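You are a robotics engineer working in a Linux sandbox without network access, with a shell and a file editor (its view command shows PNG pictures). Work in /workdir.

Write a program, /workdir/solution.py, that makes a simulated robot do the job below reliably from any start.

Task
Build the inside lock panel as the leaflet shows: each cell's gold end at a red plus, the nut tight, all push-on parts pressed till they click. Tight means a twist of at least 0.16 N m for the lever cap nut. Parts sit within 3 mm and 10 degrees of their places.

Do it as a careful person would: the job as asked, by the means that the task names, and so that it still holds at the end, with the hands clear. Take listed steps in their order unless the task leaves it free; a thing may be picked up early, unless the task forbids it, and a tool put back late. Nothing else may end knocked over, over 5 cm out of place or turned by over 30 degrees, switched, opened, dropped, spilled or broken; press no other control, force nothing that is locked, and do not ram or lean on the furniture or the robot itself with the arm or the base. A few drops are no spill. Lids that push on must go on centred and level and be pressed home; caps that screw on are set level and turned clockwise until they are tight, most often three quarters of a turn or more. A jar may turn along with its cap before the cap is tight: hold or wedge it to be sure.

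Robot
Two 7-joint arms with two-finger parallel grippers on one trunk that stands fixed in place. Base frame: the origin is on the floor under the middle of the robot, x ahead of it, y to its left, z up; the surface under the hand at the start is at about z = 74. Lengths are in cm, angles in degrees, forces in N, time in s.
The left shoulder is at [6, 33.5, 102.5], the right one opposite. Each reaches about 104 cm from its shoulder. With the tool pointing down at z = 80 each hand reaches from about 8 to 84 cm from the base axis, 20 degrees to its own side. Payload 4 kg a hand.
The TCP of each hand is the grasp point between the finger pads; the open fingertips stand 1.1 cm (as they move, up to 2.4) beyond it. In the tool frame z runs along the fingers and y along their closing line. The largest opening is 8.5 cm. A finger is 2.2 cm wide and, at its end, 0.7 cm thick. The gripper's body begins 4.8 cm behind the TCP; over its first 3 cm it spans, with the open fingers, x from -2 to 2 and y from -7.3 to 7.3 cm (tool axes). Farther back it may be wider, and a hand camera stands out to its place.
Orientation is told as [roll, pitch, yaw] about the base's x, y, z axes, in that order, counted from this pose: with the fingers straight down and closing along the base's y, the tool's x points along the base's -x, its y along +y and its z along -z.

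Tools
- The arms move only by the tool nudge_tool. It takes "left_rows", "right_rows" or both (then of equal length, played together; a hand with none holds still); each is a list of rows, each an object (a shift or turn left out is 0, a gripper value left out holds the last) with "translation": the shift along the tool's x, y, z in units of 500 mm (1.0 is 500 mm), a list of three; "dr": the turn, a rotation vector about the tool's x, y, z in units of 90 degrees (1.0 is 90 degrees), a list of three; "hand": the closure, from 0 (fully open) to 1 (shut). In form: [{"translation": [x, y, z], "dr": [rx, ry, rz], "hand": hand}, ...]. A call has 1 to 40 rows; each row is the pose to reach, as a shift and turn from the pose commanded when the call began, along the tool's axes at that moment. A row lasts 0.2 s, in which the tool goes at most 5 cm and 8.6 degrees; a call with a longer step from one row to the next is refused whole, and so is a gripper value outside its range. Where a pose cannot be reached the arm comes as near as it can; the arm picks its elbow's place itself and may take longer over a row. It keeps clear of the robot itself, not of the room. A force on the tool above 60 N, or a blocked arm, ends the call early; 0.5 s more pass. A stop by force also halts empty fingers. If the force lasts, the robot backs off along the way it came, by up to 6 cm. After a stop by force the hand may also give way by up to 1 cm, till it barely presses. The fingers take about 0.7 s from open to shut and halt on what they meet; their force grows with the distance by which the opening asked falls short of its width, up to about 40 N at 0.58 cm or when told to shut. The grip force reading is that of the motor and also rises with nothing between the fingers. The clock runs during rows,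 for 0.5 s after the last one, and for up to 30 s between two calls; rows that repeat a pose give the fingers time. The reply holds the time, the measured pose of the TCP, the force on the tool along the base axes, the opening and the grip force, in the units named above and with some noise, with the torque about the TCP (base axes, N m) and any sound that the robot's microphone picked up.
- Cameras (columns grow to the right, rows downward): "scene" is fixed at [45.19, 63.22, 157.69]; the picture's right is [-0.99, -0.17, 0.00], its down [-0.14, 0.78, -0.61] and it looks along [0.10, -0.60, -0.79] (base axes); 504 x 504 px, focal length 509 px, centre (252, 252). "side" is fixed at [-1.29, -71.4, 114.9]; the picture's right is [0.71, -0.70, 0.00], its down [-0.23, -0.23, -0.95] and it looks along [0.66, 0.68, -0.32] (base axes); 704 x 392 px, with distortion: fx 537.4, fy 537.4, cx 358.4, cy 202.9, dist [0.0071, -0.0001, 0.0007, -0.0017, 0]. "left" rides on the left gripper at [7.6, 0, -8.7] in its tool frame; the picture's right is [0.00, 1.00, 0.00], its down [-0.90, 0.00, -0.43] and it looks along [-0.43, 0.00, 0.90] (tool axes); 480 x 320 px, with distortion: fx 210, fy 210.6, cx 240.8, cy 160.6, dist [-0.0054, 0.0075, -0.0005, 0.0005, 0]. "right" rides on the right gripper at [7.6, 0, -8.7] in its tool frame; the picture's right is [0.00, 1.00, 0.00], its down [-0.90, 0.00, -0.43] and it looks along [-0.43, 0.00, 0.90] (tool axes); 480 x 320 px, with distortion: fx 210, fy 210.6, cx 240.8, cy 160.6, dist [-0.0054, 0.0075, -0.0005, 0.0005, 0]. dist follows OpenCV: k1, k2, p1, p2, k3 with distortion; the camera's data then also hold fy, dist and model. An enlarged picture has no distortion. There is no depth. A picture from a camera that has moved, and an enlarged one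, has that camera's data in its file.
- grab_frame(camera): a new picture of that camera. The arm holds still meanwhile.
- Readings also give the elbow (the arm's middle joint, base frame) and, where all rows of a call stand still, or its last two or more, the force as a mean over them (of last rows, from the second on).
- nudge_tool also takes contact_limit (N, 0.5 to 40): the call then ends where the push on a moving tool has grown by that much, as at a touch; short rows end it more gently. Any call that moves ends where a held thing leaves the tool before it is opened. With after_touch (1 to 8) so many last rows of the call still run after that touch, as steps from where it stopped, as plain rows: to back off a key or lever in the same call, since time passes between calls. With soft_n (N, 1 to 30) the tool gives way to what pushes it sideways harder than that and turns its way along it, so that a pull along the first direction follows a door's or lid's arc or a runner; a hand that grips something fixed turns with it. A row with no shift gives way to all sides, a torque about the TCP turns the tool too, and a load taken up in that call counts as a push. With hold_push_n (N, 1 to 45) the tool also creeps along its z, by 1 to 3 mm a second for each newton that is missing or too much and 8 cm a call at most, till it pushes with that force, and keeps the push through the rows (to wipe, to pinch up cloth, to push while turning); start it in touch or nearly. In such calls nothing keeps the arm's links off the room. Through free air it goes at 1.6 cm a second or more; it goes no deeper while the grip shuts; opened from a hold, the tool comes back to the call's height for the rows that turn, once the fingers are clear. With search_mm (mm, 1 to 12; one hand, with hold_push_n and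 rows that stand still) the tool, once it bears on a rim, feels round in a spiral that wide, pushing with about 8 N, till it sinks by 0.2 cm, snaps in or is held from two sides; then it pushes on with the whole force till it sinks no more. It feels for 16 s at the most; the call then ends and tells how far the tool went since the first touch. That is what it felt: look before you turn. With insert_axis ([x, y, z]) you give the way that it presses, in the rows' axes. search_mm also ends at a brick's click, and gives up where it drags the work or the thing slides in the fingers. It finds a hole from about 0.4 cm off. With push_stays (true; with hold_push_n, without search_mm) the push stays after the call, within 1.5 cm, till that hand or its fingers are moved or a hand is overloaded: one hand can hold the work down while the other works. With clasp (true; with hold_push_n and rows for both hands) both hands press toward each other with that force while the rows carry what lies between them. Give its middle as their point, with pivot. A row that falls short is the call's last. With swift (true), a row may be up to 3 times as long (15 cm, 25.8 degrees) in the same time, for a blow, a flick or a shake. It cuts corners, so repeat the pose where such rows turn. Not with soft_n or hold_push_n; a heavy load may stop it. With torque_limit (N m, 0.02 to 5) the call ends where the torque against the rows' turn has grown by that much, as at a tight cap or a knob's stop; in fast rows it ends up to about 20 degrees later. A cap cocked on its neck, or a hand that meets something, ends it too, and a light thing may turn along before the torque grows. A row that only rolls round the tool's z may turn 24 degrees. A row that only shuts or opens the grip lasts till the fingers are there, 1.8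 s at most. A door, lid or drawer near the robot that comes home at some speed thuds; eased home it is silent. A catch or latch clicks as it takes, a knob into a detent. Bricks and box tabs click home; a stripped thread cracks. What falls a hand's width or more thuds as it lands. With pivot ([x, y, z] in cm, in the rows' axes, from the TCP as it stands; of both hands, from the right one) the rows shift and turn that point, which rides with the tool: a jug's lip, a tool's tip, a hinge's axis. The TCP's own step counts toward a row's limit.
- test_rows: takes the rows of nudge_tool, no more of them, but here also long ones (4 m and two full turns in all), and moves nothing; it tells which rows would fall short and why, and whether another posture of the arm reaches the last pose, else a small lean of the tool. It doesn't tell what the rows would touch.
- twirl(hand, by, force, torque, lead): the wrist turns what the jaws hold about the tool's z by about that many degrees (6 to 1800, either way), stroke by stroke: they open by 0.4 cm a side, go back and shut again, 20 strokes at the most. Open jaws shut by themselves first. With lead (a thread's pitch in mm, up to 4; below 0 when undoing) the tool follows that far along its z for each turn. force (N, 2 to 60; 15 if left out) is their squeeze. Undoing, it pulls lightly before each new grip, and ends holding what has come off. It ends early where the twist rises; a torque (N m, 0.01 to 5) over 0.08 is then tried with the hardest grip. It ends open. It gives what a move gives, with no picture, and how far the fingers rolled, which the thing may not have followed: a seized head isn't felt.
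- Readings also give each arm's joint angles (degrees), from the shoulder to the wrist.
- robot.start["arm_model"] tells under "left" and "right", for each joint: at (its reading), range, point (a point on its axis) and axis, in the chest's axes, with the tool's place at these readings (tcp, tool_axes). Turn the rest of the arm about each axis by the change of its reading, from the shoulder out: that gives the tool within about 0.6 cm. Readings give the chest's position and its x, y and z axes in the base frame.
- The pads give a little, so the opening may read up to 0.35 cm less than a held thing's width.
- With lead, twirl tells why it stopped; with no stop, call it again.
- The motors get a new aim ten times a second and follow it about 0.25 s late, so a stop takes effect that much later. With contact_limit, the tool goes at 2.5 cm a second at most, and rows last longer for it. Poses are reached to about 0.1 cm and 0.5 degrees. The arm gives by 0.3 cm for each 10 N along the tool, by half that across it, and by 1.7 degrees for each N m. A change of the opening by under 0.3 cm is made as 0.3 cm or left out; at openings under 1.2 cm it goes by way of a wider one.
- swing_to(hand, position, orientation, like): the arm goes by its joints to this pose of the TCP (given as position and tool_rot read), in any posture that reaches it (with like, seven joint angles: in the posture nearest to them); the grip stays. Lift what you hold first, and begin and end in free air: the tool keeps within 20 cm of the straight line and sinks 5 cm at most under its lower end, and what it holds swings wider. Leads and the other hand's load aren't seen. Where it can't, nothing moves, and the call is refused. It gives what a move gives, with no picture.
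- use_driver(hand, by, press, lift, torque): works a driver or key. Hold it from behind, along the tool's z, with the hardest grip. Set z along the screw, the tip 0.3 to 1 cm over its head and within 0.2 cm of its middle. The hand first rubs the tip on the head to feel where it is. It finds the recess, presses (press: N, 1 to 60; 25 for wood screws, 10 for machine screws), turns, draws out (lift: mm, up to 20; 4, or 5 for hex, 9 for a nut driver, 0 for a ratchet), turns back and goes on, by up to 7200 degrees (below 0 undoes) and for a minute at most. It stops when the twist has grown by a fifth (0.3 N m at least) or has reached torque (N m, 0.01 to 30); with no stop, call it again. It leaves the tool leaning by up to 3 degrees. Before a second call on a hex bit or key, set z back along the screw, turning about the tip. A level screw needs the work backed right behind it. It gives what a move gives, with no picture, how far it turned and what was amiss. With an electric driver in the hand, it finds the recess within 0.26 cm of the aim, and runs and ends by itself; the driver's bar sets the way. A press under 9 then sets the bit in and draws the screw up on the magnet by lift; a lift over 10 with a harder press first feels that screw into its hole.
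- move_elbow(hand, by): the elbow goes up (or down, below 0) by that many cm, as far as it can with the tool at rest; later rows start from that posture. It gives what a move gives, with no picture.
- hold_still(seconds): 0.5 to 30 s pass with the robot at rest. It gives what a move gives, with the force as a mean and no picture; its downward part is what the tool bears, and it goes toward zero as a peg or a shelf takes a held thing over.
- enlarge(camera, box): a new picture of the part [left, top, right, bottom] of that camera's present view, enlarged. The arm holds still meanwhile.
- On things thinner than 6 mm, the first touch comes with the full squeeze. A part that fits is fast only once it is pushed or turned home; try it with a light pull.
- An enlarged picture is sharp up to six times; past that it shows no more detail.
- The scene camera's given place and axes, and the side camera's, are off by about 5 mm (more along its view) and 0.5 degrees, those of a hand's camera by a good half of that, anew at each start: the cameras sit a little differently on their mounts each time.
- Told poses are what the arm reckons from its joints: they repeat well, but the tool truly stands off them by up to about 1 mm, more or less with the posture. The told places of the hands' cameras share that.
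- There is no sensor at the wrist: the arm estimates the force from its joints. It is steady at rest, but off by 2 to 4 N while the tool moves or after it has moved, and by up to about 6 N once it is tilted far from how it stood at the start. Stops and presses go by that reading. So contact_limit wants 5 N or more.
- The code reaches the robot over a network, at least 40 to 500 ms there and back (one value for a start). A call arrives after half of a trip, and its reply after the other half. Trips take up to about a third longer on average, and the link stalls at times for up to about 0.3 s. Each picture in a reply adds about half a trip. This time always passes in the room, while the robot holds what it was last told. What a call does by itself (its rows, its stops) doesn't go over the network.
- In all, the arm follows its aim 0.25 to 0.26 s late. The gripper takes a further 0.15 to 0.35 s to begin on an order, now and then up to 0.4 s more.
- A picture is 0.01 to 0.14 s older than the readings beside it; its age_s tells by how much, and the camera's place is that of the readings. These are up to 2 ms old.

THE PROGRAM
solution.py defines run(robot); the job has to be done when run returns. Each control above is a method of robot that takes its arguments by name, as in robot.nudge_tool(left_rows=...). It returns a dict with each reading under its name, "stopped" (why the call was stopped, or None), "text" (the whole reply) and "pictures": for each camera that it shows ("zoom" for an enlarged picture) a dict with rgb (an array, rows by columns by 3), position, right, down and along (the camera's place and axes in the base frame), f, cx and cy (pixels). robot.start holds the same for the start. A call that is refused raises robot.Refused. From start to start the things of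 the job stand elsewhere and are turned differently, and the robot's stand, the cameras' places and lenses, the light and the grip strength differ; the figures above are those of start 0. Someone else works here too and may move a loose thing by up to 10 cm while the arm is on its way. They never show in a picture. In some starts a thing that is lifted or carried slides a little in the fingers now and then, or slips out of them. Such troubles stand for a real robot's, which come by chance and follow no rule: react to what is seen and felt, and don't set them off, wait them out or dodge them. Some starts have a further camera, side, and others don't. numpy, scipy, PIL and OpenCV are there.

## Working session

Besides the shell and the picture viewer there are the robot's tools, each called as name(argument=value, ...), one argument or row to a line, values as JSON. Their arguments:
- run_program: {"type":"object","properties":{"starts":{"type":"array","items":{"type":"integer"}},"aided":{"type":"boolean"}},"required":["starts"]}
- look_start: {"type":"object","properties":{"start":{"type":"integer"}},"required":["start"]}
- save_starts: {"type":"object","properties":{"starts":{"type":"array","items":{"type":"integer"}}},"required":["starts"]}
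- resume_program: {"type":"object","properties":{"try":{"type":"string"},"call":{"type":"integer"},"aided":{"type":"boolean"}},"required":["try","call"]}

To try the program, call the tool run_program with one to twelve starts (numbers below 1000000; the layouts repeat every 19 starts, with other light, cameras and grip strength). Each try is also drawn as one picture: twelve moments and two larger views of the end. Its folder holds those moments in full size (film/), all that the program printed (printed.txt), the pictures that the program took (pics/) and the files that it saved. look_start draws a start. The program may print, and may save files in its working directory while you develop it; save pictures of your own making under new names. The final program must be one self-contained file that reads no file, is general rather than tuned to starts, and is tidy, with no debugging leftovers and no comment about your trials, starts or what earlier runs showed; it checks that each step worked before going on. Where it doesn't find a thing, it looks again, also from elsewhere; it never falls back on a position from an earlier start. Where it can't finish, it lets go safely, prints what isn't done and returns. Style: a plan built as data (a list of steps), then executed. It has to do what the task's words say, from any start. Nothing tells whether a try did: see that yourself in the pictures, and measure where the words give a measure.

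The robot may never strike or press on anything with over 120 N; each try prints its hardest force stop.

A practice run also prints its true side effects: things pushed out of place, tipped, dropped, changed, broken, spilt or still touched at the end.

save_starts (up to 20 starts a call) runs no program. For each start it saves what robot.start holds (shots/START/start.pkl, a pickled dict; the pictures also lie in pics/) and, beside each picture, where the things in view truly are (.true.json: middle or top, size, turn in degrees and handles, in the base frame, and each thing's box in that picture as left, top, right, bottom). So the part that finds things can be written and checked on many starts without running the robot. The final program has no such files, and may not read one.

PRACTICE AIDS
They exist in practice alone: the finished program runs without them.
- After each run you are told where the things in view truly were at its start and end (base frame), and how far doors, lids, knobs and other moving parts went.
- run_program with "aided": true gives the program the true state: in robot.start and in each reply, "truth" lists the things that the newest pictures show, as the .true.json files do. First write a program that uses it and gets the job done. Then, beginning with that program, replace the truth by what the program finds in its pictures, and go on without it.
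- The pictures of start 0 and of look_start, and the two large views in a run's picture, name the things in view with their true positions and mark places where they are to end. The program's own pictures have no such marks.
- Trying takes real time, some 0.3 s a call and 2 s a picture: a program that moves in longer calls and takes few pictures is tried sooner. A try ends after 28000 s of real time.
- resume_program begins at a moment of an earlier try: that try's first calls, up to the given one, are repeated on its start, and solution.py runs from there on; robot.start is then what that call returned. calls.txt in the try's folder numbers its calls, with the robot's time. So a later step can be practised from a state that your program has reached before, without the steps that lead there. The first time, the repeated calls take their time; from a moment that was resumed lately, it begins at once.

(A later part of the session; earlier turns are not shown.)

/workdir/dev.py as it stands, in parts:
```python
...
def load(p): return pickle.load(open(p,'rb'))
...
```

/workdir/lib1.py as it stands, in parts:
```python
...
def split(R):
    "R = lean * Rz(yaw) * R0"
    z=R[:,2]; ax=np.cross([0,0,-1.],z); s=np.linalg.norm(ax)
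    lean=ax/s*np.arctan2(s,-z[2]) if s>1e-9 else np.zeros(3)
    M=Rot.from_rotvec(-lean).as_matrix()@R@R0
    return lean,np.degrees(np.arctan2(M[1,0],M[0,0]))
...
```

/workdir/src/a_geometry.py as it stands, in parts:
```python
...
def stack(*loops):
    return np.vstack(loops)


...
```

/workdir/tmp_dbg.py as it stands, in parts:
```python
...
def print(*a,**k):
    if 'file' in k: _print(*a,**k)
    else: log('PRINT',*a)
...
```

```bash
cd /workdir && head -30 runs/042_start127/calls.txt | cut -c1-200; ls runs/042_start127/pics | head -8; cat runs/042_start127/pics/$(ls runs/042_start127/pics | grep zoom.json | head -1); ls *.py; sed -n 1,60p dev.py
```

```text
1 1.1 s nudge_tool
2 2.2 s nudge_tool
3 5.3 s swing_to
4 15.9 s swing_to
5 16.0 s enlarge
6 17.8 s swing_to
7 17.9 s enlarge
8 20.7 s swing_to
9 20.8 s enlarge
10 21.7 s swing_to
11 21.8 s enlarge
12 24.1 s swing_to
13 24.2 s enlarge
14 29.0 s swing_to
15 29.1 s enlarge
16 31.9 s swing_to
17 32.0 s enlarge
18 38.6 s swing_to
19 38.7 s enlarge
20 41.2 s swing_to
21 41.3 s enlarge
22 56.8 s swing_to
23 56.9 s enlarge
24 59.1 s swing_to
25 59.2 s enlarge
26 61.5 s swing_to
27 61.6 s enlarge
28 64.4 s swing_to
29 64.5 s enlarge
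30 66.6 s swing_to
000_left.json
000_left.png
000_right.json
000_right.png
000_scene.json
000_scene.png
000_side.json
000_side.png
{"position": [49.79, 21.19, 117.66], "right": [0.9954, -0.0042, 0.0958], "down": [-0.0355, -0.9441, 0.3276], "along": [0.0891, -0.3295, -0.9399], "f": 240.5, "cx": 241.1, "cy": 183.3, "age_s": 0.021}ba0.py
ba1.py
be0.py
c7.py
c8.py
cal1.py
cal2.py
cand0.py
ch0.py
chv.py
col0.py
collect.py
debug.py
dev.py
dims.py
ed.py
ev0.py
ev1.py
ev2.py
exp.py
exp2.py
exp3.py
exp4.py
fal0.py
fr0.py
harness.py
hv.py
inj.py
ins0.py
la0.py
la1.py
la2.py
la3.py
la4.py
la5.py
lay0.py
lib0.py
lib1.py
lo.py
lv0.py
lv1.py
mont.py
n1.py
n2.py
n3.py
n4.py
nc.py
nc2.py
nc3.py
nc4.py
nc5.py
nc6.py
nc7.py
nc8.py
nut0.py
ov.py
pan0.py
pan1.py
parts0.py
pv.py
rec0.py
rp.py
rt0.py
rt1.py
rt2.py
seat0.py
seat1.py
shapes0.py
show_truth.py
sm.py
solution.py
st.py
sv0.py
sw0.py
t_fit.py
tmp_dbg.py
tp.py
tri.py
tri2.py
tv.py
tw.py
var_a.py
var_old.py
vw.py
import pickle,glob,os,time,sys
for _f in sorted(glob.glob('/workdir/src/[a-z]_*.py')): exec(compile(open(_f).read(),_f,'exec'))
def mkview(d,mount=np.eye(4)):
    t=d['told']; pic=dict(position=t[:3,3],right=t[:3,0],down=t[:3,1],along=t[:3,2],f=d['f'],cx=d['centre'][0]+.5,cy=d['centre'][1]+.5,rgb=d['rgb'])
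    v=View(pic,mount,[(d['tool'],*b) for b in finger_boxes(d['opening'])]); v.d=d; return v
def load(p): return pickle.load(open(p,'rb'))
def grid(ims,cols,out='view/m.png',sc=1.0):
    h=max(m.shape[0] for m in ims); w=max(m.shape[1] for m in ims); rows=(len(ims)+cols-1)//cols
    W=np.zeros((rows*h,cols*w,3),np.uint8)
    for i,m in enumerate(ims): W[(i//cols)*h:(i//cols)*h+m.shape[0],(i%cols)*w:(i%cols)*w+m.shape[1]]=m if m.ndim==3 else m[...,None]
    cv2.imwrite(out,cv2.resize(W,None,fx=sc,fy=sc,interpolation=cv2.INTER_AREA) if sc!=1 else W)
def bgr(v): return np.ascontiguousarray(v.rgb.astype(np.uint8)[:,:,::-1])
def label(im,t): cv2.putText(im,str(t),(3,14),0,0.5,(0,255,255),1,cv2.LINE_AA); return im
def draw(view,shape,T,im=None):
    im=bgr(view) if im is None else im
    p,f,n,w,o=match_edges(shape,T,view,3.0); uv=view.project(apply(T,p))
    for q,ww,oo in zip(uv,w,o): cv2.circle(im,tuple(np.round(q*8).astype(int)),7,(0,255,0) if ww>.2 and abs(oo)<1.5 else (0,0,255),-1,cv2.LINE_AA,3)
    return im
```

```bash
cd /workdir && cat > pol.py <<'E'
# pol.py RUN start:x:y ... : the bay from above, empty and just before the cover goes on
import sys,json,glob,os,cv2,numpy as np
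def lab(im,t): cv2.putText(im,str(t),(3,14),0,0.5,(0,255,255),1,cv2.LINE_AA); return im
def rect(f,c,z):
    j=json.load(open(f[:-3]+'json')); im=cv2.imread(f); s=24
    ys,xs=np.meshgrid(np.arange(-4.6,4.6,1/s),np.arange(-3.6,3.6,1/s),indexing='ij')
    P=np.stack([c[0]+xs,c[1]-11.9-ys,0*xs+z],-1)-j['position']
    d=P@j['along']; u=j['f']*(P@j['right'])/d+j['cx']; v=j['f']*(P@j['down'])/d+j['cy']
    return cv2.remap(im,u.astype(np.float32),v.astype(np.float32),cv2.INTER_CUBIC)
run=sys.argv[1]; cols=[]
for a in sys.argv[2:]:
    s,x,y=a.split(':'); c=np.array([float(x),float(y),77.5])
    fs=sorted(glob.glob(f'runs/{run}_start{s}/pics/*_zoom.png'),key=lambda f:int(os.path.basename(f).split('_')[0]))
    ov=[]
    for f in fs:
        j=json.load(open(f[:-3]+'json')); d=c-j['position']
        if abs(np.linalg.norm(d)-30)<0.6 and j['along']@d/np.linalg.norm(d)>0.985 and j['f']<420: ov.append(f)
    print(s,len(ov),[os.path.basename(f)[:3] for f in ov])
    cols.append(np.vstack([lab(rect(ov[0],c,76.2),s),rect(ov[5],c,77.0)]))
rows=[np.hstack(cols[i:i+5]+[0*cols[0]]*(5-len(cols[i:i+5]))) for i in range(0,len(cols),5)]
cv2.imwrite('view/m.png',np.vstack(rows))
E
./py pol.py 042 124:54:-10 125:59:-10 126:59:-5 127:64:-5 128:54:-10 129:54:-5 130:54:-5 131:54:10 132:44:0 133:64:0
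```

```text
124 0 []Traceback (most recent call last):
  File "/workdir/pol.py", line 19, in <module>
    cols.append(np.vstack([lab(rect(ov[0],c,76.2),s),rect(ov[5],c,77.0)]))
                                    ~~^^^
IndexError: list index out of range
```

View /workdir/view/m.png

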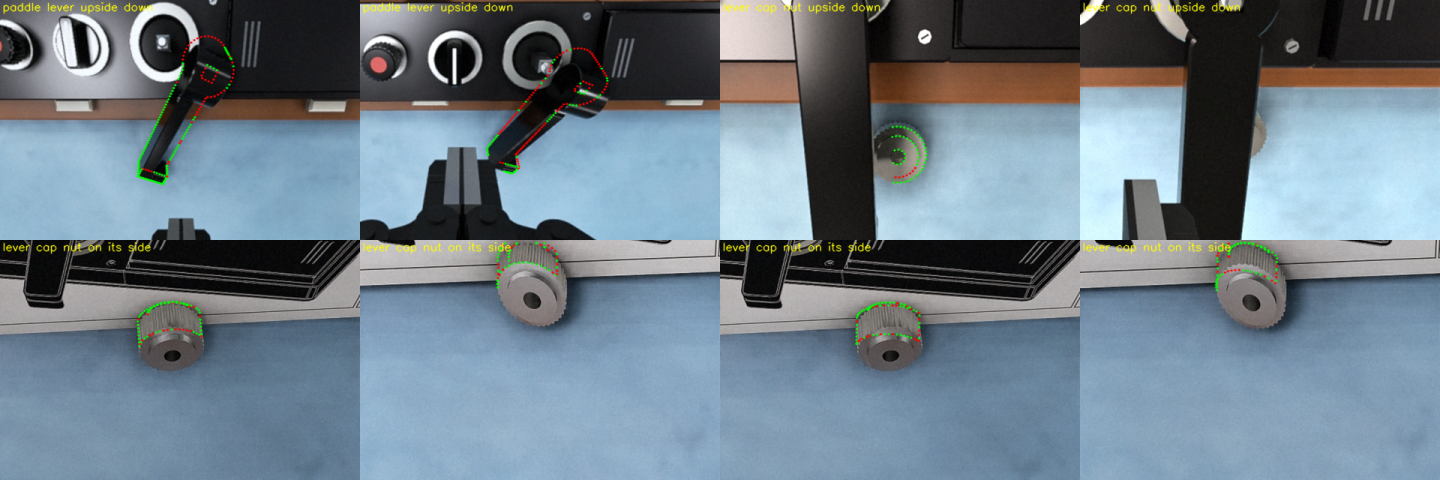

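```bash
cd /workdir && cat > /tmp/q.py <<'E'
import sys,json,glob,os,numpy as np
c=np.array([54,-10,77.5])
fs=sorted(glob.glob('runs/042_start124/pics/*_zoom.png'),key=lambda f:int(os.path.basename(f).split('_')[0]))
for f in fs:
    j=json.load(open(f[:-3]+'json')); d=c-j['position']
    if abs(np.linalg.norm(d)-30)<1.5: print(os.path.basename(f),np.round(np.linalg.norm(d),1),np.round(j['along']@d/np.linalg.norm(d),3),j['f'],j['cx'],j['cy'])
E
./py /tmp/q.py | head -40
```

```text
016_zoom.png 28.8 1.0 518.3 237.0 328.8
075_zoom.png 30.0 0.964 318.8 236.9 243.2
081_zoom.png 30.3 0.281 592.0 372.1 451.7
085_zoom.png 31.0 0.844 997.6 241.6 416.3
091_zoom.png 29.7 0.762 907.0 241.4 41.6
094_zoom.png 30.1 0.807 1119.2 239.0 19.4
099_zoom.png 30.4 0.821 1131.3 241.7 9.9
112_zoom.png 29.3 0.652 915.5 243.4 199.6
151_zoom.png 30.0 0.964 319.8 240.6 243.9
160_zoom.png 30.3 0.113 811.0 239.3 194.9
207_zoom.png 29.9 0.964 319.7 239.1 243.9
214_zoom.png 31.3 0.527 805.8 237.3 194.6
219_zoom.png 28.6 0.357 547.0 236.9 67.7
223_zoom.png 29.6 0.435 622.6 240.9 55.0
243_zoom.png 31.0 0.639 547.0 242.2 70.3
280_zoom.png 29.9 0.964 319.8 240.6 243.9
292_zoom.png 29.9 0.681 768.5 241.2 46.9
296_zoom.png 30.6 0.74 867.5 239.3 32.5
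355_zoom.png 29.9 0.963 318.7 239.8 243.1
429_zoom.png 29.9 0.963 318.7 238.4 243.1
474_zoom.png 29.9 0.964 320.7 239.9 244.4
507_zoom.png 29.9 0.964 317.7 240.6 242.3
540_zoom.png 29.9 0.964 318.7 241.4 243.1
574_zoom.png 30.0 0.964 318.7 239.8 243.1
620_zoom.png 29.9 0.964 319.8 240.6 243.9
669_zoom.png 29.9 0.964 318.7 241.4 243.1
719_zoom.png 30.0 0.964 318.7 238.4 243.1
749_zoom.png 30.0 0.964 318.7 238.4 243.1
```

```bash
cd /workdir && sed -i "s/if abs(np.linalg.norm(d)-30)<0.6 and j\['along'\]@d\/np.linalg.norm(d)>0.985 and j\['f'\]<420/if abs(np.linalg.norm(d)-30)<0.4 and abs(j['along']@d\/np.linalg.norm(d)-0.964)<0.006 and j['f']<420/" pol.py && ./py pol.py 042 124:54:-10 125:59:-10 126:59:-5 127:64:-5 128:54:-10 129:54:-5 130:54:-5 131:54:10 132:44:0 133:64:0
```

```text
124 14 ['075', '151', '207', '280', '355', '429', '474', '507', '540', '574', '620', '669', '719', '749']
125 14 ['077', '175', '252', '305', '356', '409', '476', '508', '553', '590', '639', '688', '735', '766']
126 15 ['077', '183', '259', '312', '362', '415', '500', '568', '598', '630', '662', '706', '755', '829', '861']
127 14 ['074', '179', '256', '312', '388', '443', '491', '579', '612', '664', '735', '782', '851', '904']
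128 14 ['076', '151', '227', '279', '328', '402', '448', '480', '512', '544', '592', '636', '684', '716']
129 14 ['075', '152', '205', '279', '331', '383', '428', '462', '494', '526', '568', '615', '664', '693']
130 15 ['075', '155', '211', '234', '308', '381', '437', '484', '517', '549', '580', '625', '671', '722', '753']
131 15 ['077', '154', '234', '281', '338', '392', '446', '492', '525', '557', '589', '658', '704', '751', '782']
132 14 ['077', '226', '299', '373', '428', '497', '540', '574', '629', '684', '730', '770', '816', '868']
133 14 ['074', '174', '231', '287', '343', '398', '444', '476', '508', '562', '632', '679', '728', '759']
```

View /workdir/view/m.png

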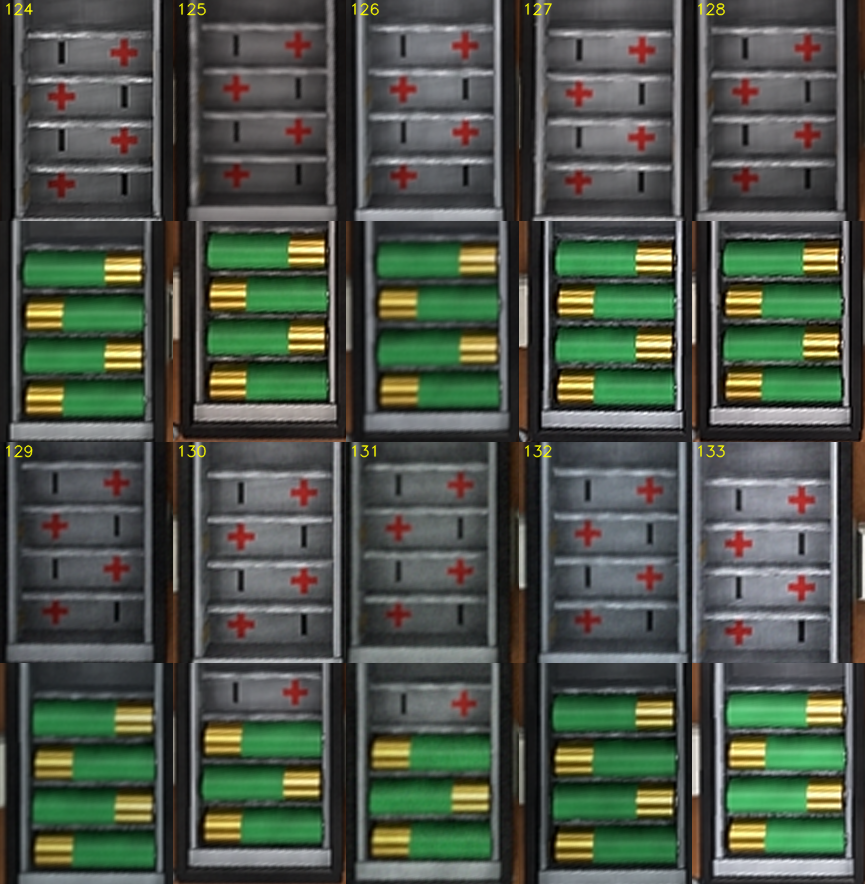

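```bash
cd /workdir && sed -i 's/rect(ov\[5\],c,77.0)/rect(ov[int(os.environ.get("K",5))],c,77.0)/' pol.py && K=6 ./py pol.py 042 130:54:-5 131:54:10
```

```text
130 15 ['075', '155', '211', '234', '308', '381', '437', '484', '517', '549', '580', '625', '671', '722', '753']
131 15 ['077', '154', '234', '281', '338', '392', '446', '492', '525', '557', '589', '658', '704', '751', '782']
```

View /workdir/view/m.png

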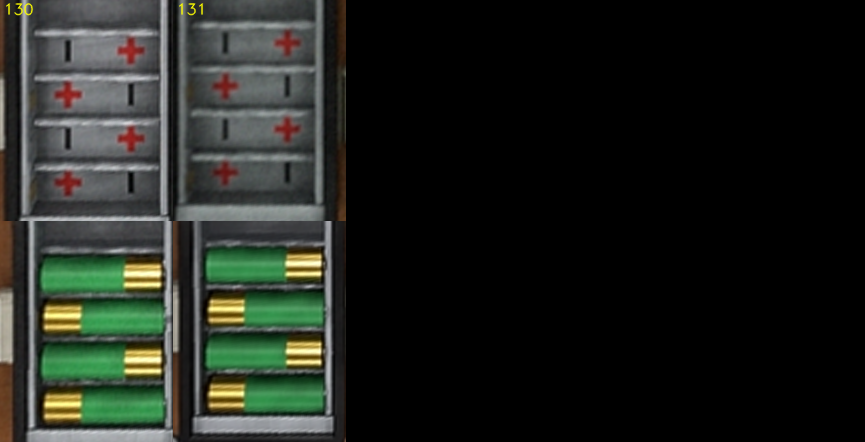

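View /workdir/runs/042_start127/film.png

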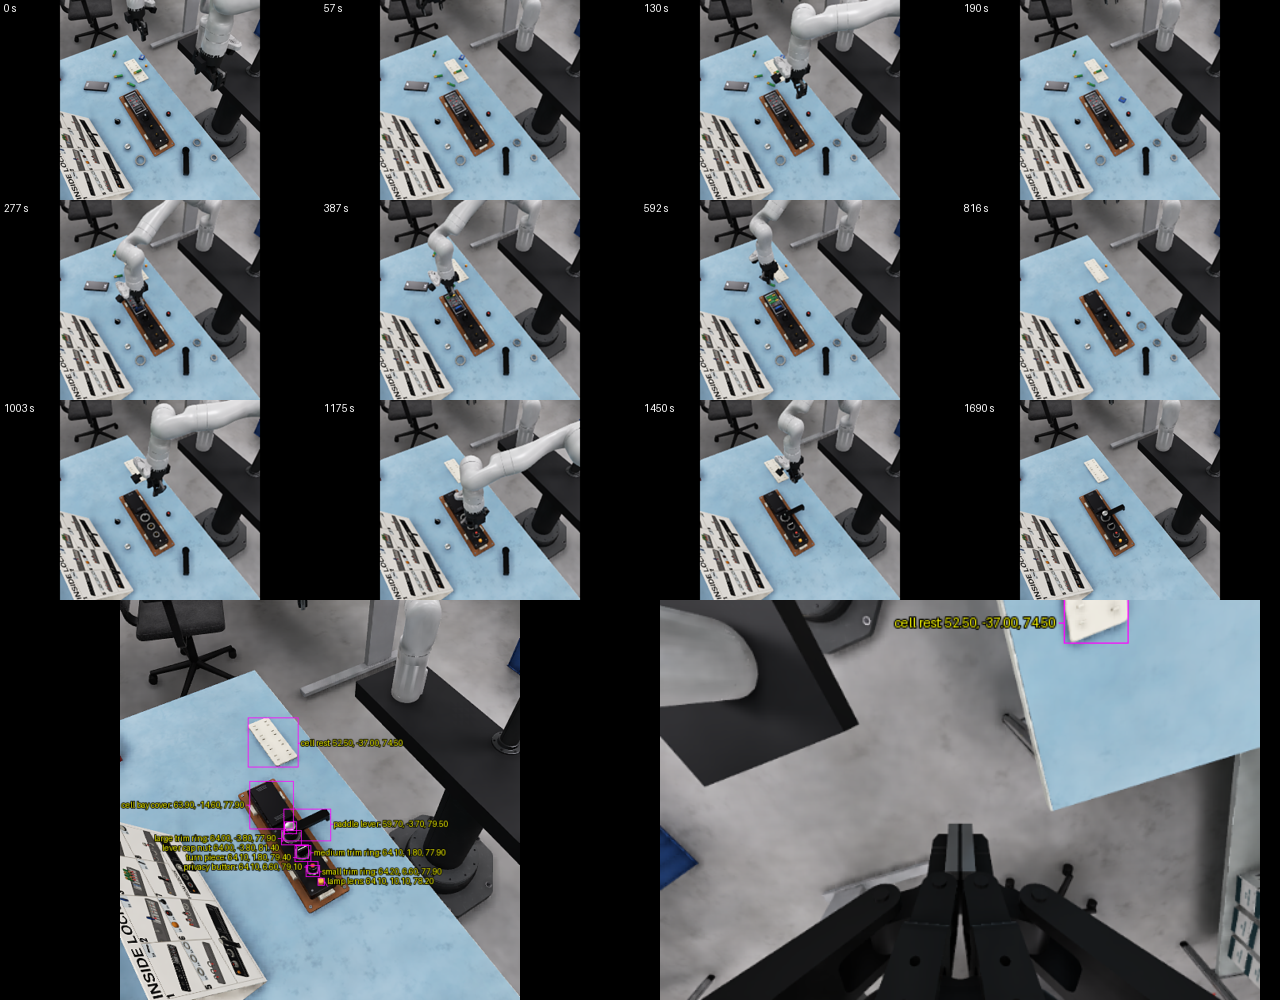

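run_program(
  starts=[134,135,136,137,138,139,140,141,142,143,144,145],
)

```text
start 134: the program ran to its end; ended at 1654 s after 758 calls; force stops 0; side effects: none; picture: runs/043_start134/film.png
truly, at the start (base frame, cm): large trim ring middle [48.0, 29.3, 74.4], turned -72.0 degrees; medium trim ring middle [50.0, 39.0, 74.4], turned 8.0 degrees; small trim ring middle [68.7, -5.2, 74.4], turned -87.0 degrees; paddle lever middle [63.6, 20.1, 75.2], turned 87.0 degrees; battery cell middle [41.4, -17.8, 74.7], turned 154.0 degrees; battery cell middle [59.0, -33.1, 74.7], turned 11.0 degrees; battery cell middle [41.0, -40.8, 75.1], turned 87.0 degrees; battery cell middle [54.1, -42.6, 74.7], turned 38.0 degrees; lever cap nut middle [81.7, 26.4, 74.7], turned -125.0 degrees; turn piece middle [43.6, 13.9, 75.0], turned -121.0 degrees; privacy button middle [49.4, -18.6, 74.8], turned -46.0 degrees; lamp lens middle [68.9, -14.4, 74.6], turned 104.0 degrees; radio module middle [71.5, 2.5, 74.5], turned -69.0 degrees; cell bay cover middle [70.0, -27.5, 74.6], turned -118.0 degrees; inside panel shell middle [59.0, -5.0, 78.1], turned -90.0 degrees; cell rest middle [46.1, -37.4, 74.5], turned -91.0 degrees
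truly, at the end (base frame, cm): large trim ring middle [58.9, -3.9, 77.9], turned -152.0 degrees; medium trim ring middle [59.0, 1.7, 77.9], turned -92.0 degrees; small trim ring middle [59.0, 6.6, 77.9], turned -27.0 degrees; paddle lever middle [54.7, -3.9, 79.5], turned -90.0 degrees; battery cell middle [59.0, -17.9, 76.6], turned -90.0 degrees; battery cell middle [59.0, -19.7, 76.6], turned 91.0 degrees; battery cell middle [59.0, -14.2, 76.6], turned -90.0 degrees; battery cell middle [59.0, -16.1, 76.6], turned 90.0 degrees; lever cap nut middle [59.0, -3.9, 81.4], turned 140.0 degrees; turn piece middle [59.0, 1.7, 79.4], turned -90.0 degrees; privacy button middle [59.0, 6.5, 79.1], turned -47.0 degrees; lamp lens middle [59.0, 10.0, 78.2], turned -176.0 degrees; radio module middle [58.9, -10.9, 76.7], turned -89.0 degrees; cell bay cover middle [58.9, -14.7, 77.9], turned -90.0 degrees; cell rest middle [46.1, -37.4, 74.5], turned -91.0 degrees
Trouble: the radio module is not where it was seen.

start 135: the program ran to its end; ended at 1345 s after 708 calls; force stops 0; side effects: none; picture: runs/043_start135/film.png
truly, at the start (base frame, cm): large trim ring middle [50.5, 31.2, 74.4], turned -106.0 degrees; medium trim ring middle [64.8, 17.6, 74.4], turned -98.0 degrees; small trim ring middle [58.4, 26.8, 74.4], turned 14.0 degrees; paddle lever middle [45.5, 19.1, 75.2], turned 0.0 degrees; battery cell middle [41.5, -23.0, 74.7], turned -154.0 degrees; battery cell middle [41.1, -30.8, 74.7], turned 164.0 degrees; battery cell middle [45.6, -48.8, 75.3], turned 90.0 degrees; battery cell middle [40.5, -55.4, 74.7], turned 53.0 degrees; lever cap nut middle [72.4, 6.1, 74.7], turned -136.0 degrees; turn piece middle [48.6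, -24.1, 75.0], turned 19.0 degrees; privacy button middle [70.7, -12.2, 74.8], turned -51.0 degrees; lamp lens middle [46.5, -5.8, 74.6], turned 43.0 degrees; radio module middle [45.6, 6.4, 74.5], turned -128.0 degrees; cell bay cover middle [54.0, -59.0, 74.6], turned -160.0 degrees; inside panel shell middle [59.0, -10.0, 78.1], turned -90.0 degrees; cell rest middle [47.5, -42.0, 74.5], turned -90.0 degrees
truly, at the end (base frame, cm): large trim ring middle [59.0, -8.7, 77.9], turned 121.0 degrees; medium trim ring middle [59.1, -3.1, 77.9], turned -178.0 degrees; small trim ring middle [59.1, 1.7, 77.9], turned -67.0 degrees; paddle lever middle [54.7, -8.7, 79.5], turned -91.0 degrees; battery cell middle [59.0, -22.8, 76.6], turned -90.0 degrees; battery cell middle [59.0, -19.1, 76.6], turned -90.0 degrees; battery cell middle [59.0, -24.6, 76.6], turned 90.0 degrees; battery cell middle [59.0, -20.9, 76.6], turned 90.0 degrees; lever cap nut middle [59.0, -8.7, 81.4], turned -154.0 degrees; turn piece middle [59.1, -3.1, 79.4], turned 90.0 degrees; privacy button middle [59.1, 1.7, 79.1], turned -51.0 degrees; lamp lens middle [59.1, 5.2, 78.2], turned -17.0 degrees; radio module middle [59.0, -15.7, 76.7], turned -90.0 degrees; cell bay cover middle [58.9, -19.5, 77.9], turned -90.0 degrees; cell rest middle [47.5, -42.0, 74.5], turned -90.0 degrees

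start 136: the program ran to its end; ended at 1442 s after 753 calls; force stops 0; side effects: none; picture: runs/043_start136/film.png
truly, at the start (base frame, cm): large trim ring middle [63.9, 35.4, 74.4], turned 91.0 degrees; medium trim ring middle [44.9, 23.8, 74.4], turned -135.0 degrees; small trim ring middle [52.4, 37.8, 74.4], turned 113.0 degrees; paddle lever middle [74.3, 42.0, 75.2], turned 65.0 degrees; battery cell middle [47.6, -7.7, 74.7], turned -32.0 degrees; battery cell middle [41.5, -14.7, 74.7], turned 119.0 degrees; battery cell middle [58.0, -33.5, 74.7], turned -80.0 degrees; battery cell middle [41.0, -31.0, 74.7], turned 27.0 degrees; lever cap nut middle [59.0, 28.1, 74.7], turned 147.0 degrees; turn piece middle [54.6, 45.7, 75.0], turned 37.0 degrees; privacy button middle [44.5, 0.6, 74.8], turned -158.0 degrees; lamp lens middle [46.9, 32.1, 74.6], turned -34.0 degrees; radio module middle [76.8, -20.3, 74.5], turned -7.0 degrees; cell bay cover middle [61.4, -24.3, 74.6], turned -90.0 degrees; cell rest middle [47.5, -27.0, 74.5], turned -90.0 degrees; inside panel shell middle [59.0, 5.0, 78.1], turned -90.0 degrees
truly, at the end (base frame, cm): large trim ring middle [59.0, 6.1, 77.9], turned -89.0 degrees; medium trim ring middle [59.0, 11.7, 77.9], turned 145.0 degrees; small trim ring middle [59.1, 16.5, 77.9], turned 12.0 degrees; paddle lever middle [54.7, 6.3, 79.5], turned -91.0 degrees; battery cell middle [59.0, -7.8, 76.6], turned -90.0 degrees; battery cell middle [59.0, -4.3, 76.6], turned -90.0 degrees; battery cell middle [59.0, -9.7, 76.6], turned 89.0 degrees; battery cell middle [59.0, -6.1, 76.6], turned 90.0 degrees; lever cap nut middle [59.0, 6.2, 81.4], turned -8.0 degrees; turn piece middle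 [59.1, 11.8, 79.4], turned 90.0 degrees; privacy button middle [59.1, 16.6, 79.1], turned 162.0 degrees; lamp lens middle [59.1, 20.1, 78.2], turned -113.0 degrees; radio module middle [59.0, -0.8, 76.7], turned -90.0 degrees; cell bay cover middle [58.9, -4.6, 77.9], turned -90.0 degrees; cell rest middle [47.5, -27.0, 74.5], turned -90.0 degrees

start 137: the program ran to its end; ended at 1499 s after 769 calls; force stops 0; side effects: none; picture: runs/043_start137/film.png
truly, at the start (base frame, cm): large trim ring middle [44.9, 35.0, 74.4], turned 54.0 degrees; medium trim ring middle [40.4, 16.1, 74.4], turned -17.0 degrees; small trim ring middle [37.8, 2.6, 74.4], turned -58.0 degrees; paddle lever middle [59.2, 28.3, 75.2], turned 1.0 degrees; battery cell middle [41.7, -17.4, 74.7], turned -55.0 degrees; battery cell middle [48.4, -31.7, 75.0], turned -87.0 degrees; battery cell middle [33.8, -40.1, 74.7], turned -178.0 degrees; battery cell middle [46.5, -44.3, 75.3], turned -107.0 degrees; lever cap nut middle [55.6, 18.2, 74.7], turned 68.0 degrees; turn piece middle [63.3, -0.3, 75.0], turned -14.0 degrees; privacy button middle [40.4, 9.8, 74.8], turned 78.0 degrees; lamp lens middle [44.6, -0.9, 74.6], turned 56.0 degrees; radio module middle [65.3, -28.1, 74.5], turned 118.0 degrees; cell bay cover middle [70.7, -40.5, 74.6], turned 121.0 degrees; cell rest middle [45.1, -40.9, 74.5], turned -78.0 degrees; inside panel shell middle [54.0, -5.0, 78.1], turned -90.0 degrees
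truly, at the end (base frame, cm): large trim ring middle [54.0, -3.8, 77.9], turned -85.0 degrees; medium trim ring middle [54.1, 1.8, 77.9], turned 32.0 degrees; small trim ring middle [54.1, 6.6, 77.9], turned -118.0 degrees; paddle lever middle [49.7, -3.7, 79.5], turned -91.0 degrees; battery cell middle [54.0, -19.6, 76.6], turned 89.0 degrees; battery cell middle [54.0, -16.0, 76.6], turned 90.0 degrees; battery cell middle [54.0, -14.2, 76.6], turned -90.0 degrees; battery cell middle [54.0, -17.8, 76.6], turned -90.0 degrees; lever cap nut middle [54.0, -3.8, 81.4], turned 7.0 degrees; turn piece middle [54.1, 1.8, 79.4], turned 90.0 degrees; privacy button middle [54.1, 6.6, 79.1], turned 16.0 degrees; lamp lens middle [54.1, 10.1, 78.2], turned -4.0 degrees; radio module middle [54.0, -10.8, 76.7], turned -92.0 degrees; cell bay cover middle [53.9, -14.6, 77.9], turned -90.0 degrees; cell rest middle [45.1, -40.9, 74.5], turned -77.0 degrees

start 138: the program ran to its end; ended at 1475 s after 796 calls; force stops 0; side effects: none; picture: runs/043_start138/film.png
truly, at the start (base frame, cm): large trim ring middle [71.7, 42.8, 74.4], turned 172.0 degrees; medium trim ring middle [52.1, 30.4, 74.4], turned 12.0 degrees; small trim ring middle [62.5, 25.7, 74.4], turned 141.0 degrees; paddle lever middle [46.1, 42.6, 75.2], turned -95.0 degrees; battery cell middle [46.3, -23.0, 75.3], turned 61.0 degrees; battery cell middle [41.9, -28.9, 75.0], turned -100.0 degrees; battery cell middle [41.7, -37.1, 74.7], turned -11.0 degrees; battery cell middle [56.4, -47.7, 74.7], turned 12.0 degrees; lever cap nut middle [47.8, 21.9, 74.7], turned -155.0 degrees; turn piece middle [44.5, 34.7, 75.0], turned 106.0 degrees; privacy button middle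 [54.0, -23.2, 74.8], turned 15.0 degrees; lamp lens middle [69.9, -7.8, 74.6], turned -106.0 degrees; radio module middle [49.9, -9.8, 74.5], turned -1.0 degrees; cell bay cover middle [64.9, -35.9, 74.6], turned -25.0 degrees; inside panel shell middle [59.0, 0.0, 78.1], turned -90.0 degrees; cell rest middle [47.5, -32.0, 74.5], turned -90.0 degrees
truly, at the end (base frame, cm): large trim ring middle [59.0, 1.1, 77.9], turned 111.0 degrees; medium trim ring middle [59.1, 6.7, 77.9], turned -68.0 degrees; small trim ring middle [59.1, 11.5, 77.9], turned 61.0 degrees; paddle lever middle [54.7, 1.2, 79.5], turned -91.0 degrees; battery cell middle [59.0, -9.2, 76.6], turned -90.0 degrees; battery cell middle [59.0, -12.8, 76.6], turned -91.0 degrees; battery cell middle [59.0, -11.0, 76.6], turned 90.0 degrees; battery cell middle [59.0, -14.6, 76.6], turned 89.0 degrees; lever cap nut middle [59.0, 1.2, 81.4], turned 120.0 degrees; turn piece middle [59.1, 6.8, 79.4], turned 90.0 degrees; privacy button middle [59.1, 11.6, 79.1], turned 75.0 degrees; lamp lens middle [59.1, 15.1, 78.2], turned -155.0 degrees; radio module middle [59.0, -5.8, 76.7], turned -91.0 degrees; cell bay cover middle [58.9, -9.6, 77.9], turned 90.0 degrees; cell rest middle [47.5, -32.0, 74.5], turned -90.0 degrees

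start 139: the program ran to its end; ended at 1480 s after 755 calls; force stops 0; side effects: none; picture: runs/043_start139/film.png
truly, at the start (base frame, cm): large trim ring middle [54.3, 25.6, 74.4], turned 142.0 degrees; medium trim ring middle [59.1, 44.7, 74.4], turned -145.0 degrees; small trim ring middle [47.1, 13.7, 74.4], turned 154.0 degrees; paddle lever middle [71.2, 36.1, 75.2], turned -138.0 degrees; battery cell middle [52.8, -8.8, 74.7], turned 66.0 degrees; battery cell middle [52.5, -29.7, 75.3], turned -90.0 degrees; battery cell middle [52.9, -37.3, 75.3], turned 178.0 degrees; battery cell middle [60.8, -44.9, 74.7], turned -179.0 degrees; lever cap nut middle [49.5, 8.2, 74.7], turned -151.0 degrees; turn piece middle [80.9, 7.7, 75.0], turned -88.0 degrees; privacy button middle [55.8, -3.2, 74.8], turned 38.0 degrees; lamp lens middle [54.8, -17.9, 74.6], turned 168.0 degrees; radio module middle [49.4, -17.7, 74.5], turned 8.0 degrees; cell bay cover middle [74.8, -32.1, 74.6], turned -147.0 degrees; cell rest middle [52.5, -32.0, 74.5], turned -90.0 degrees; inside panel shell middle [64.0, 0.0, 78.1], turned -90.0 degrees
truly, at the end (base frame, cm): large trim ring middle [64.1, 1.2, 77.9], turned 21.0 degrees; medium trim ring middle [64.1, 6.8, 77.9], turned 134.0 degrees; small trim ring middle [64.1, 11.7, 77.9], turned 94.0 degrees; paddle lever middle [59.7, 1.4, 79.5], turned -91.0 degrees; battery cell middle [64.0, -9.0, 76.6], turned -90.0 degrees; battery cell middle [64.0, -14.5, 76.6], turned 89.0 degrees; battery cell middle [64.0, -12.7, 76.6], turned -91.0 degrees; battery cell middle [64.0, -11.0, 76.6], turned 90.0 degrees; lever cap nut middle [64.0, 1.3, 81.4], turned 152.0 degrees; turn piece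 middle [64.1, 6.9, 79.4], turned -92.0 degrees; privacy button middle [64.1, 11.7, 79.1], turned 24.0 degrees; lamp lens middle [64.1, 15.2, 78.2], turned 106.0 degrees; radio module middle [64.0, -5.7, 76.7], turned -91.0 degrees; cell bay cover middle [63.9, -9.5, 77.9], turned -90.0 degrees; cell rest middle [52.5, -32.0, 74.5], turned -90.0 degrees
Trouble: the privacy button is not where it was seen.

start 140: the program ran to its end; ended at 1303 s after 741 calls; force stops 0; side effects: none; picture: runs/043_start140/film.png
truly, at the start (base frame, cm): large trim ring middle [38.8, 43.7, 74.4], turned -112.0 degrees; medium trim ring middle [50.9, 31.3, 74.4], turned 170.0 degrees; small trim ring middle [69.2, 17.9, 74.4], turned -61.0 degrees; paddle lever middle [57.3, 43.5, 75.2], turned 118.0 degrees; battery cell middle [39.2, -14.4, 74.7], turned -129.0 degrees; battery cell middle [36.5, -30.5, 75.0], turned 109.0 degrees; battery cell middle [34.6, -39.8, 74.7], turned -152.0 degrees; battery cell middle [42.8, -43.3, 75.1], turned 166.0 degrees; lever cap nut middle [56.2, 24.1, 74.7], turned -16.0 degrees; turn piece middle [66.7, 34.7, 75.0], turned -81.0 degrees; privacy button middle [38.3, 4.9, 74.8], turned -134.0 degrees; lamp lens middle [43.7, 3.4, 74.6], turned 170.0 degrees; radio module middle [69.6, -4.6, 74.5], turned 175.0 degrees; cell bay cover middle [66.7, -27.3, 74.6], turned -147.0 degrees; inside panel shell middle [54.0, 0.0, 78.1], turned -90.0 degrees; cell rest middle [42.4, -32.8, 74.5], turned -89.0 degrees
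truly, at the end (base frame, cm): large trim ring middle [54.0, 1.1, 77.9], turned -172.0 degrees; medium trim ring middle [54.1, 6.7, 77.9], turned 89.0 degrees; small trim ring middle [54.1, 11.5, 77.9], turned -101.0 degrees; paddle lever middle [49.7, 1.1, 79.5], turned -91.0 degrees; battery cell middle [54.0, -14.7, 76.6], turned 89.0 degrees; battery cell middle [54.0, -11.1, 76.6], turned 89.0 degrees; battery cell middle [54.0, -12.8, 76.6], turned -90.0 degrees; battery cell middle [54.0, -9.2, 76.6], turned -90.0 degrees; lever cap nut middle [54.0, 1.1, 81.4], turned -121.0 degrees; turn piece middle [54.1, 6.7, 79.4], turned -90.0 degrees; privacy button middle [54.1, 11.5, 79.1], turned -155.0 degrees; lamp lens middle [54.1, 15.0, 78.2], turned 110.0 degrees; radio module middle [54.0, -5.9, 76.7], turned -91.0 degrees; cell bay cover middle [53.9, -9.7, 77.9], turned -90.0 degrees; cell rest middle [42.4, -32.8, 74.5], turned -89.0 degrees

start 141: the program ran to its end; ended at 1701 s after 822 calls; force stops 0; side effects: none; picture: runs/043_start141/film.png
truly, at the start (base frame, cm): large trim ring middle [49.0, 45.9, 74.4], turned 173.0 degrees; medium trim ring middle [39.0, 33.6, 74.4], turned 172.0 degrees; small trim ring middle [33.3, 9.9, 74.4], turned 62.0 degrees; paddle lever middle [65.7, 39.0, 75.2], turned 175.0 degrees; battery cell middle [57.2, -18.1, 74.7], turned 158.0 degrees; battery cell middle [41.2, -22.1, 75.0], turned -52.0 degrees; battery cell middle [48.1, -21.3, 74.7], turned 23.0 degrees; battery cell middle [39.3, -40.5, 74.7], turned -62.0 degrees; lever cap nut middle [58.2, 25.3, 74.7], turned 106.0 degrees; turn piece middle [36.1, 4.1, 75.0], turned -104.0 degrees; privacy button middle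 [41.9, 20.6, 74.8], turned 34.0 degrees; lamp lens middle [34.0, 31.2, 74.6], turned 118.0 degrees; radio module middle [35.6, 16.4, 74.5], turned -10.0 degrees; cell bay cover middle [57.7, -30.1, 74.6], turned -80.0 degrees; inside panel shell middle [49.0, 5.0, 78.1], turned -90.0 degrees; cell rest middle [35.8, -24.2, 74.5], turned -89.0 degrees
truly, at the end (base frame, cm): large trim ring middle [49.0, 6.1, 77.9], turned -145.0 degrees; medium trim ring middle [49.1, 11.7, 77.9], turned 72.0 degrees; small trim ring middle [49.1, 16.5, 77.9], turned 41.0 degrees; paddle lever middle [44.7, 6.2, 79.5], turned -91.0 degrees; battery cell middle [49.0, -7.8, 76.6], turned -91.0 degrees; battery cell middle [49.0, -9.8, 76.6], turned 90.0 degrees; battery cell middle [49.0, -4.2, 76.6], turned -90.0 degrees; battery cell middle [49.0, -6.1, 76.6], turned 90.0 degrees; lever cap nut middle [49.0, 6.1, 81.4], turned -28.0 degrees; turn piece middle [49.1, 11.7, 79.4], turned -90.0 degrees; privacy button middle [49.1, 16.5, 79.1], turned 113.0 degrees; lamp lens middle [49.1, 20.0, 78.2], turned -42.0 degrees; radio module middle [49.0, -0.9, 76.7], turned -91.0 degrees; cell bay cover middle [48.9, -4.7, 77.9], turned -91.0 degrees; cell rest middle [35.8, -24.2, 74.5], turned -89.0 degrees
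Trouble: the right hand was stopped on its way: stopped (right hand): the held thing left the tool; the commanded pose is now the measured one.
Trouble: the left hand was stopped on its way: stopped (left hand): the held thing left the tool; the commanded pose is now the measured one.

start 142: the program ran to its end; ended at 1641 s after 816 calls; force stops 0; side effects: none; picture: runs/043_start142/film.png
truly, at the start (base frame, cm): large trim ring middle [47.6, 42.9, 74.4], turned 55.0 degrees; medium trim ring middle [27.3, 38.2, 74.4], turned -87.0 degrees; small trim ring middle [55.3, 39.3, 74.4], turned -18.0 degrees; paddle lever middle [56.2, 28.2, 75.2], turned 15.0 degrees; battery cell middle [33.8, -9.4, 74.7], turned 96.0 degrees; battery cell middle [25.3, -15.8, 74.7], turned 160.0 degrees; battery cell middle [42.1, -14.9, 74.7], turned -126.0 degrees; battery cell middle [28.5, -35.5, 74.7], turned 23.0 degrees; lever cap nut middle [43.4, 34.0, 74.7], turned 24.0 degrees; turn piece middle [32.1, -7.4, 75.0], turned 42.0 degrees; privacy button middle [27.4, 15.1, 74.8], turned -162.0 degrees; lamp lens middle [52.3, -0.7, 74.6], turned -126.0 degrees; radio module middle [26.6, 4.4, 74.5], turned -108.0 degrees; cell bay cover middle [55.8, -23.7, 74.6], turned -78.0 degrees; inside panel shell middle [44.0, 10.0, 78.1], turned -90.0 degrees; cell rest middle [32.5, -22.0, 74.5], turned -90.0 degrees
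truly, at the end (base frame, cm): large trim ring middle [44.1, 11.3, 77.9], turned -6.0 degrees; medium trim ring middle [44.1, 16.9, 77.9], turned -168.0 degrees; small trim ring middle [44.1, 21.7, 77.9], turned -120.0 degrees; paddle lever middle [39.7, 11.3, 79.5], turned -91.0 degrees; battery cell middle [44.1, -1.0, 76.6], turned -90.0 degrees; battery cell middle [44.1, -2.8, 76.6], turned -90.0 degrees; battery cell middle [44.1, 1.0, 76.6], turned -90.0 degrees; battery cell middle [44.1, -4.6, 76.6], turned 90.0 degrees; lever cap nut middle [44.0, 11.3, 81.4], turned -90.0 degrees; turn piece middle [44.1, 16.9, 79.4], turned 89.0 degrees; privacy button middle [44.1, 21.7, 79.1], turned -142.0 degrees; lamp lens middle [44.1, 25.2, 78.2], turned 154.0 degrees; radio module middle [44.0, 4.3, 76.7], turned -90.0 degrees; cell bay cover middle [44.0, 0.5, 77.9], turned 90.0 degrees; cell rest middle [32.5, -22.0, 74.5], turned -90.0 degrees

start 143: the program ran to its end; ended at 1442 s after 779 calls; force stops 0; side effects: none; picture: runs/043_start143/film.png
truly, at the start (base frame, cm): large trim ring middle [41.3, -9.8, 74.4], turned 19.0 degrees; medium trim ring middle [48.9, 15.5, 74.4], turned 78.0 degrees; small trim ring middle [46.6, 29.8, 74.4], turned 151.0 degrees; paddle lever middle [60.4, 16.4, 75.2], turned 4.0 degrees; battery cell middle [40.9, -27.6, 74.7], turned -83.0 degrees; battery cell middle [34.7, -36.9, 74.7], turned 136.0 degrees; battery cell middle [42.9, -41.7, 75.3], turned 169.0 degrees; battery cell middle [48.7, -36.2, 74.7], turned 80.0 degrees; lever cap nut middle [63.7, -6.9, 74.7], turned 150.0 degrees; turn piece middle [65.2, 26.4, 75.0], turned 7.0 degrees; privacy button middle [40.6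, 22.9, 74.8], turned -95.0 degrees; lamp lens middle [43.9, -0.4, 74.6], turned -99.0 degrees; radio module middle [37.8, -22.1, 74.5], turned 88.0 degrees; cell bay cover middle [60.4, -40.5, 74.6], turned -32.0 degrees; cell rest middle [42.5, -42.0, 74.5], turned -90.0 degrees; inside panel shell middle [54.0, -10.0, 78.1], turned -90.0 degrees
truly, at the end (base frame, cm): large trim ring middle [54.1, -8.8, 77.9], turned -14.0 degrees; medium trim ring middle [54.1, -3.1, 77.9], turned 122.0 degrees; small trim ring middle [54.2, 1.6, 77.9], turned 71.0 degrees; paddle lever middle [49.7, -8.7, 79.5], turned -91.0 degrees; battery cell middle [54.0, -21.0, 76.6], turned 89.0 degrees; battery cell middle [54.1, -19.2, 76.6], turned -90.0 degrees; battery cell middle [54.0, -24.6, 76.6], turned 89.0 degrees; battery cell middle [54.0, -22.7, 76.6], turned -90.0 degrees; lever cap nut middle [54.0, -8.8, 81.4], turned -86.0 degrees; turn piece middle [54.1, -3.2, 79.4], turned 90.0 degrees; privacy button middle [54.1, 1.6, 79.1], turned -56.0 degrees; lamp lens middle [54.1, 5.1, 78.2], turned -60.0 degrees; radio module middle [54.0, -15.8, 76.7], turned -92.0 degrees; cell bay cover middle [54.0, -19.6, 77.9], turned 90.0 degrees; cell rest middle [42.5, -42.0, 74.5], turned -90.0 degrees

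start 144: the program ran to its end; ended at 1419 s after 762 calls; force stops 0; side effects: none; picture: runs/043_start144/film.png
truly, at the start (base frame, cm): large trim ring middle [51.1, 38.4, 74.4], turned 72.0 degrees; medium trim ring middle [42.4, 27.8, 74.4], turned 16.0 degrees; small trim ring middle [52.6, 14.3, 74.4], turned -45.0 degrees; paddle lever middle [68.0, 20.3, 75.2], turned 18.0 degrees; battery cell middle [44.8, -27.7, 74.7], turned -172.0 degrees; battery cell middle [40.3, -35.9, 74.7], turned 71.0 degrees; battery cell middle [40.1, -45.2, 74.7], turned -63.0 degrees; battery cell middle [46.5, -56.5, 74.7], turned -90.0 degrees; lever cap nut middle [70.4, 11.0, 74.7], turned -1.0 degrees; turn piece middle [48.8, -14.1, 75.0], turned -128.0 degrees; privacy button middle [44.6, 18.1, 74.8], turned 90.0 degrees; lamp lens middle [42.3, -15.5, 74.6], turned -11.0 degrees; radio module middle [47.2, -21.2, 74.5], turned -133.0 degrees; cell bay cover middle [69.7, -27.0, 74.6], turned -97.0 degrees; cell rest middle [47.5, -42.0, 74.5], turned -90.0 degrees; inside panel shell middle [59.0, -10.0, 78.1], turned -90.0 degrees
truly, at the end (base frame, cm): large trim ring middle [59.0, -8.7, 77.9], turned -28.0 degrees; medium trim ring middle [59.1, -3.2, 77.9], turned -65.0 degrees; small trim ring middle [59.1, 1.6, 77.9], turned -126.0 degrees; paddle lever middle [54.7, -8.6, 79.5], turned -91.0 degrees; battery cell middle [59.0, -22.8, 76.6], turned -90.0 degrees; battery cell middle [59.0, -20.9, 76.6], turned 90.0 degrees; battery cell middle [59.0, -19.1, 76.6], turned -90.0 degrees; battery cell middle [59.0, -24.5, 76.6], turned 90.0 degrees; lever cap nut middle [59.0, -8.7, 81.4], turned -77.0 degrees; turn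 piece middle [59.1, -3.1, 79.4], turned -91.0 degrees; privacy button middle [59.1, 1.7, 79.1], turned 132.0 degrees; lamp lens middle [59.1, 5.2, 78.2], turned -51.0 degrees; radio module middle [59.0, -15.7, 76.7], turned -91.0 degrees; cell bay cover middle [58.9, -19.5, 77.9], turned -90.0 degrees; cell rest middle [47.5, -42.0, 74.5], turned -90.0 degrees
Trouble: the radio module is not where it was seen.

start 145: the program ran to its end; ended at 1582 s after 775 calls; force stops 0; side effects: none; picture: runs/043_start145/film.png
truly, at the start (base frame, cm): large trim ring middle [43.9, 32.6, 74.4], turned -78.0 degrees; medium trim ring middle [42.7, 39.8, 74.4], turned 114.0 degrees; small trim ring middle [42.2, 21.4, 74.4], turned -121.0 degrees; paddle lever middle [72.0, 28.0, 75.2], turned 165.0 degrees; battery cell middle [46.8, -19.6, 74.7], turned 43.0 degrees; battery cell middle [55.9, -24.9, 74.7], turned 85.0 degrees; battery cell middle [51.4, -39.5, 75.3], turned -99.0 degrees; battery cell middle [42.6, -36.9, 74.7], turned -153.0 degrees; lever cap nut middle [53.2, 31.4, 74.7], turned 121.0 degrees; turn piece middle [70.8, 3.9, 75.0], turned 164.0 degrees; privacy button middle [67.5, -2.5, 74.8], turned -105.0 degrees; lamp lens middle [38.5, 3.7, 74.6], turned 164.0 degrees; radio module middle [71.7, -12.6, 74.5], turned 109.0 degrees; cell bay cover middle [71.0, -28.4, 74.6], turned -61.0 degrees; cell rest middle [51.8, -37.2, 74.5], turned -99.0 degrees; inside panel shell middle [59.0, -5.0, 78.1], turned -90.0 degrees
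truly, at the end (base frame, cm): large trim ring middle [59.0, -3.7, 77.9], turned 142.0 degrees; medium trim ring middle [59.1, 1.9, 77.9], turned 14.0 degrees; small trim ring middle [59.1, 6.7, 77.9], turned -82.0 degrees; paddle lever middle [54.7, -3.6, 79.5], turned -92.0 degrees; battery cell middle [59.0, -14.2, 76.6], turned -90.0 degrees; battery cell middle [59.0, -19.5, 76.6], turned 90.0 degrees; battery cell middle [59.0, -17.7, 76.6], turned -90.0 degrees; battery cell middle [59.0, -15.9, 76.6], turned 90.0 degrees; lever cap nut middle [59.0, -3.7, 81.4], turned 32.0 degrees; turn piece middle [59.1, 1.9, 79.4], turned 90.0 degrees; privacy button middle [59.1, 6.7, 79.1], turned 17.0 degrees; lamp lens middle [59.1, 10.2, 78.2], turned 120.0 degrees; radio module middle [59.0, -10.7, 76.7], turned -91.0 degrees; cell bay cover middle [58.9, -14.5, 77.9], turned 90.0 degrees; cell rest middle [51.8, -37.2, 74.5], turned -99.0 degrees
```

```bash
cd /workdir && K=5 ./py pol.py 043 134:59:-5 135:59:-10 136:59:5 137:54:-5 138:59:0 139:64:0 140:54:0 141:49:5 142:44:10 143:54:-10 144:59:-10 145:59:-5 | cut -c1-10
```

```text
134 14 ['0
135 14 ['0
136 14 ['0
137 14 ['0
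138 14 ['0
139 14 ['0
140 14 ['0
141 14 ['0
142 14 ['0
143 14 ['0
144 14 ['0
145 14 ['0
```

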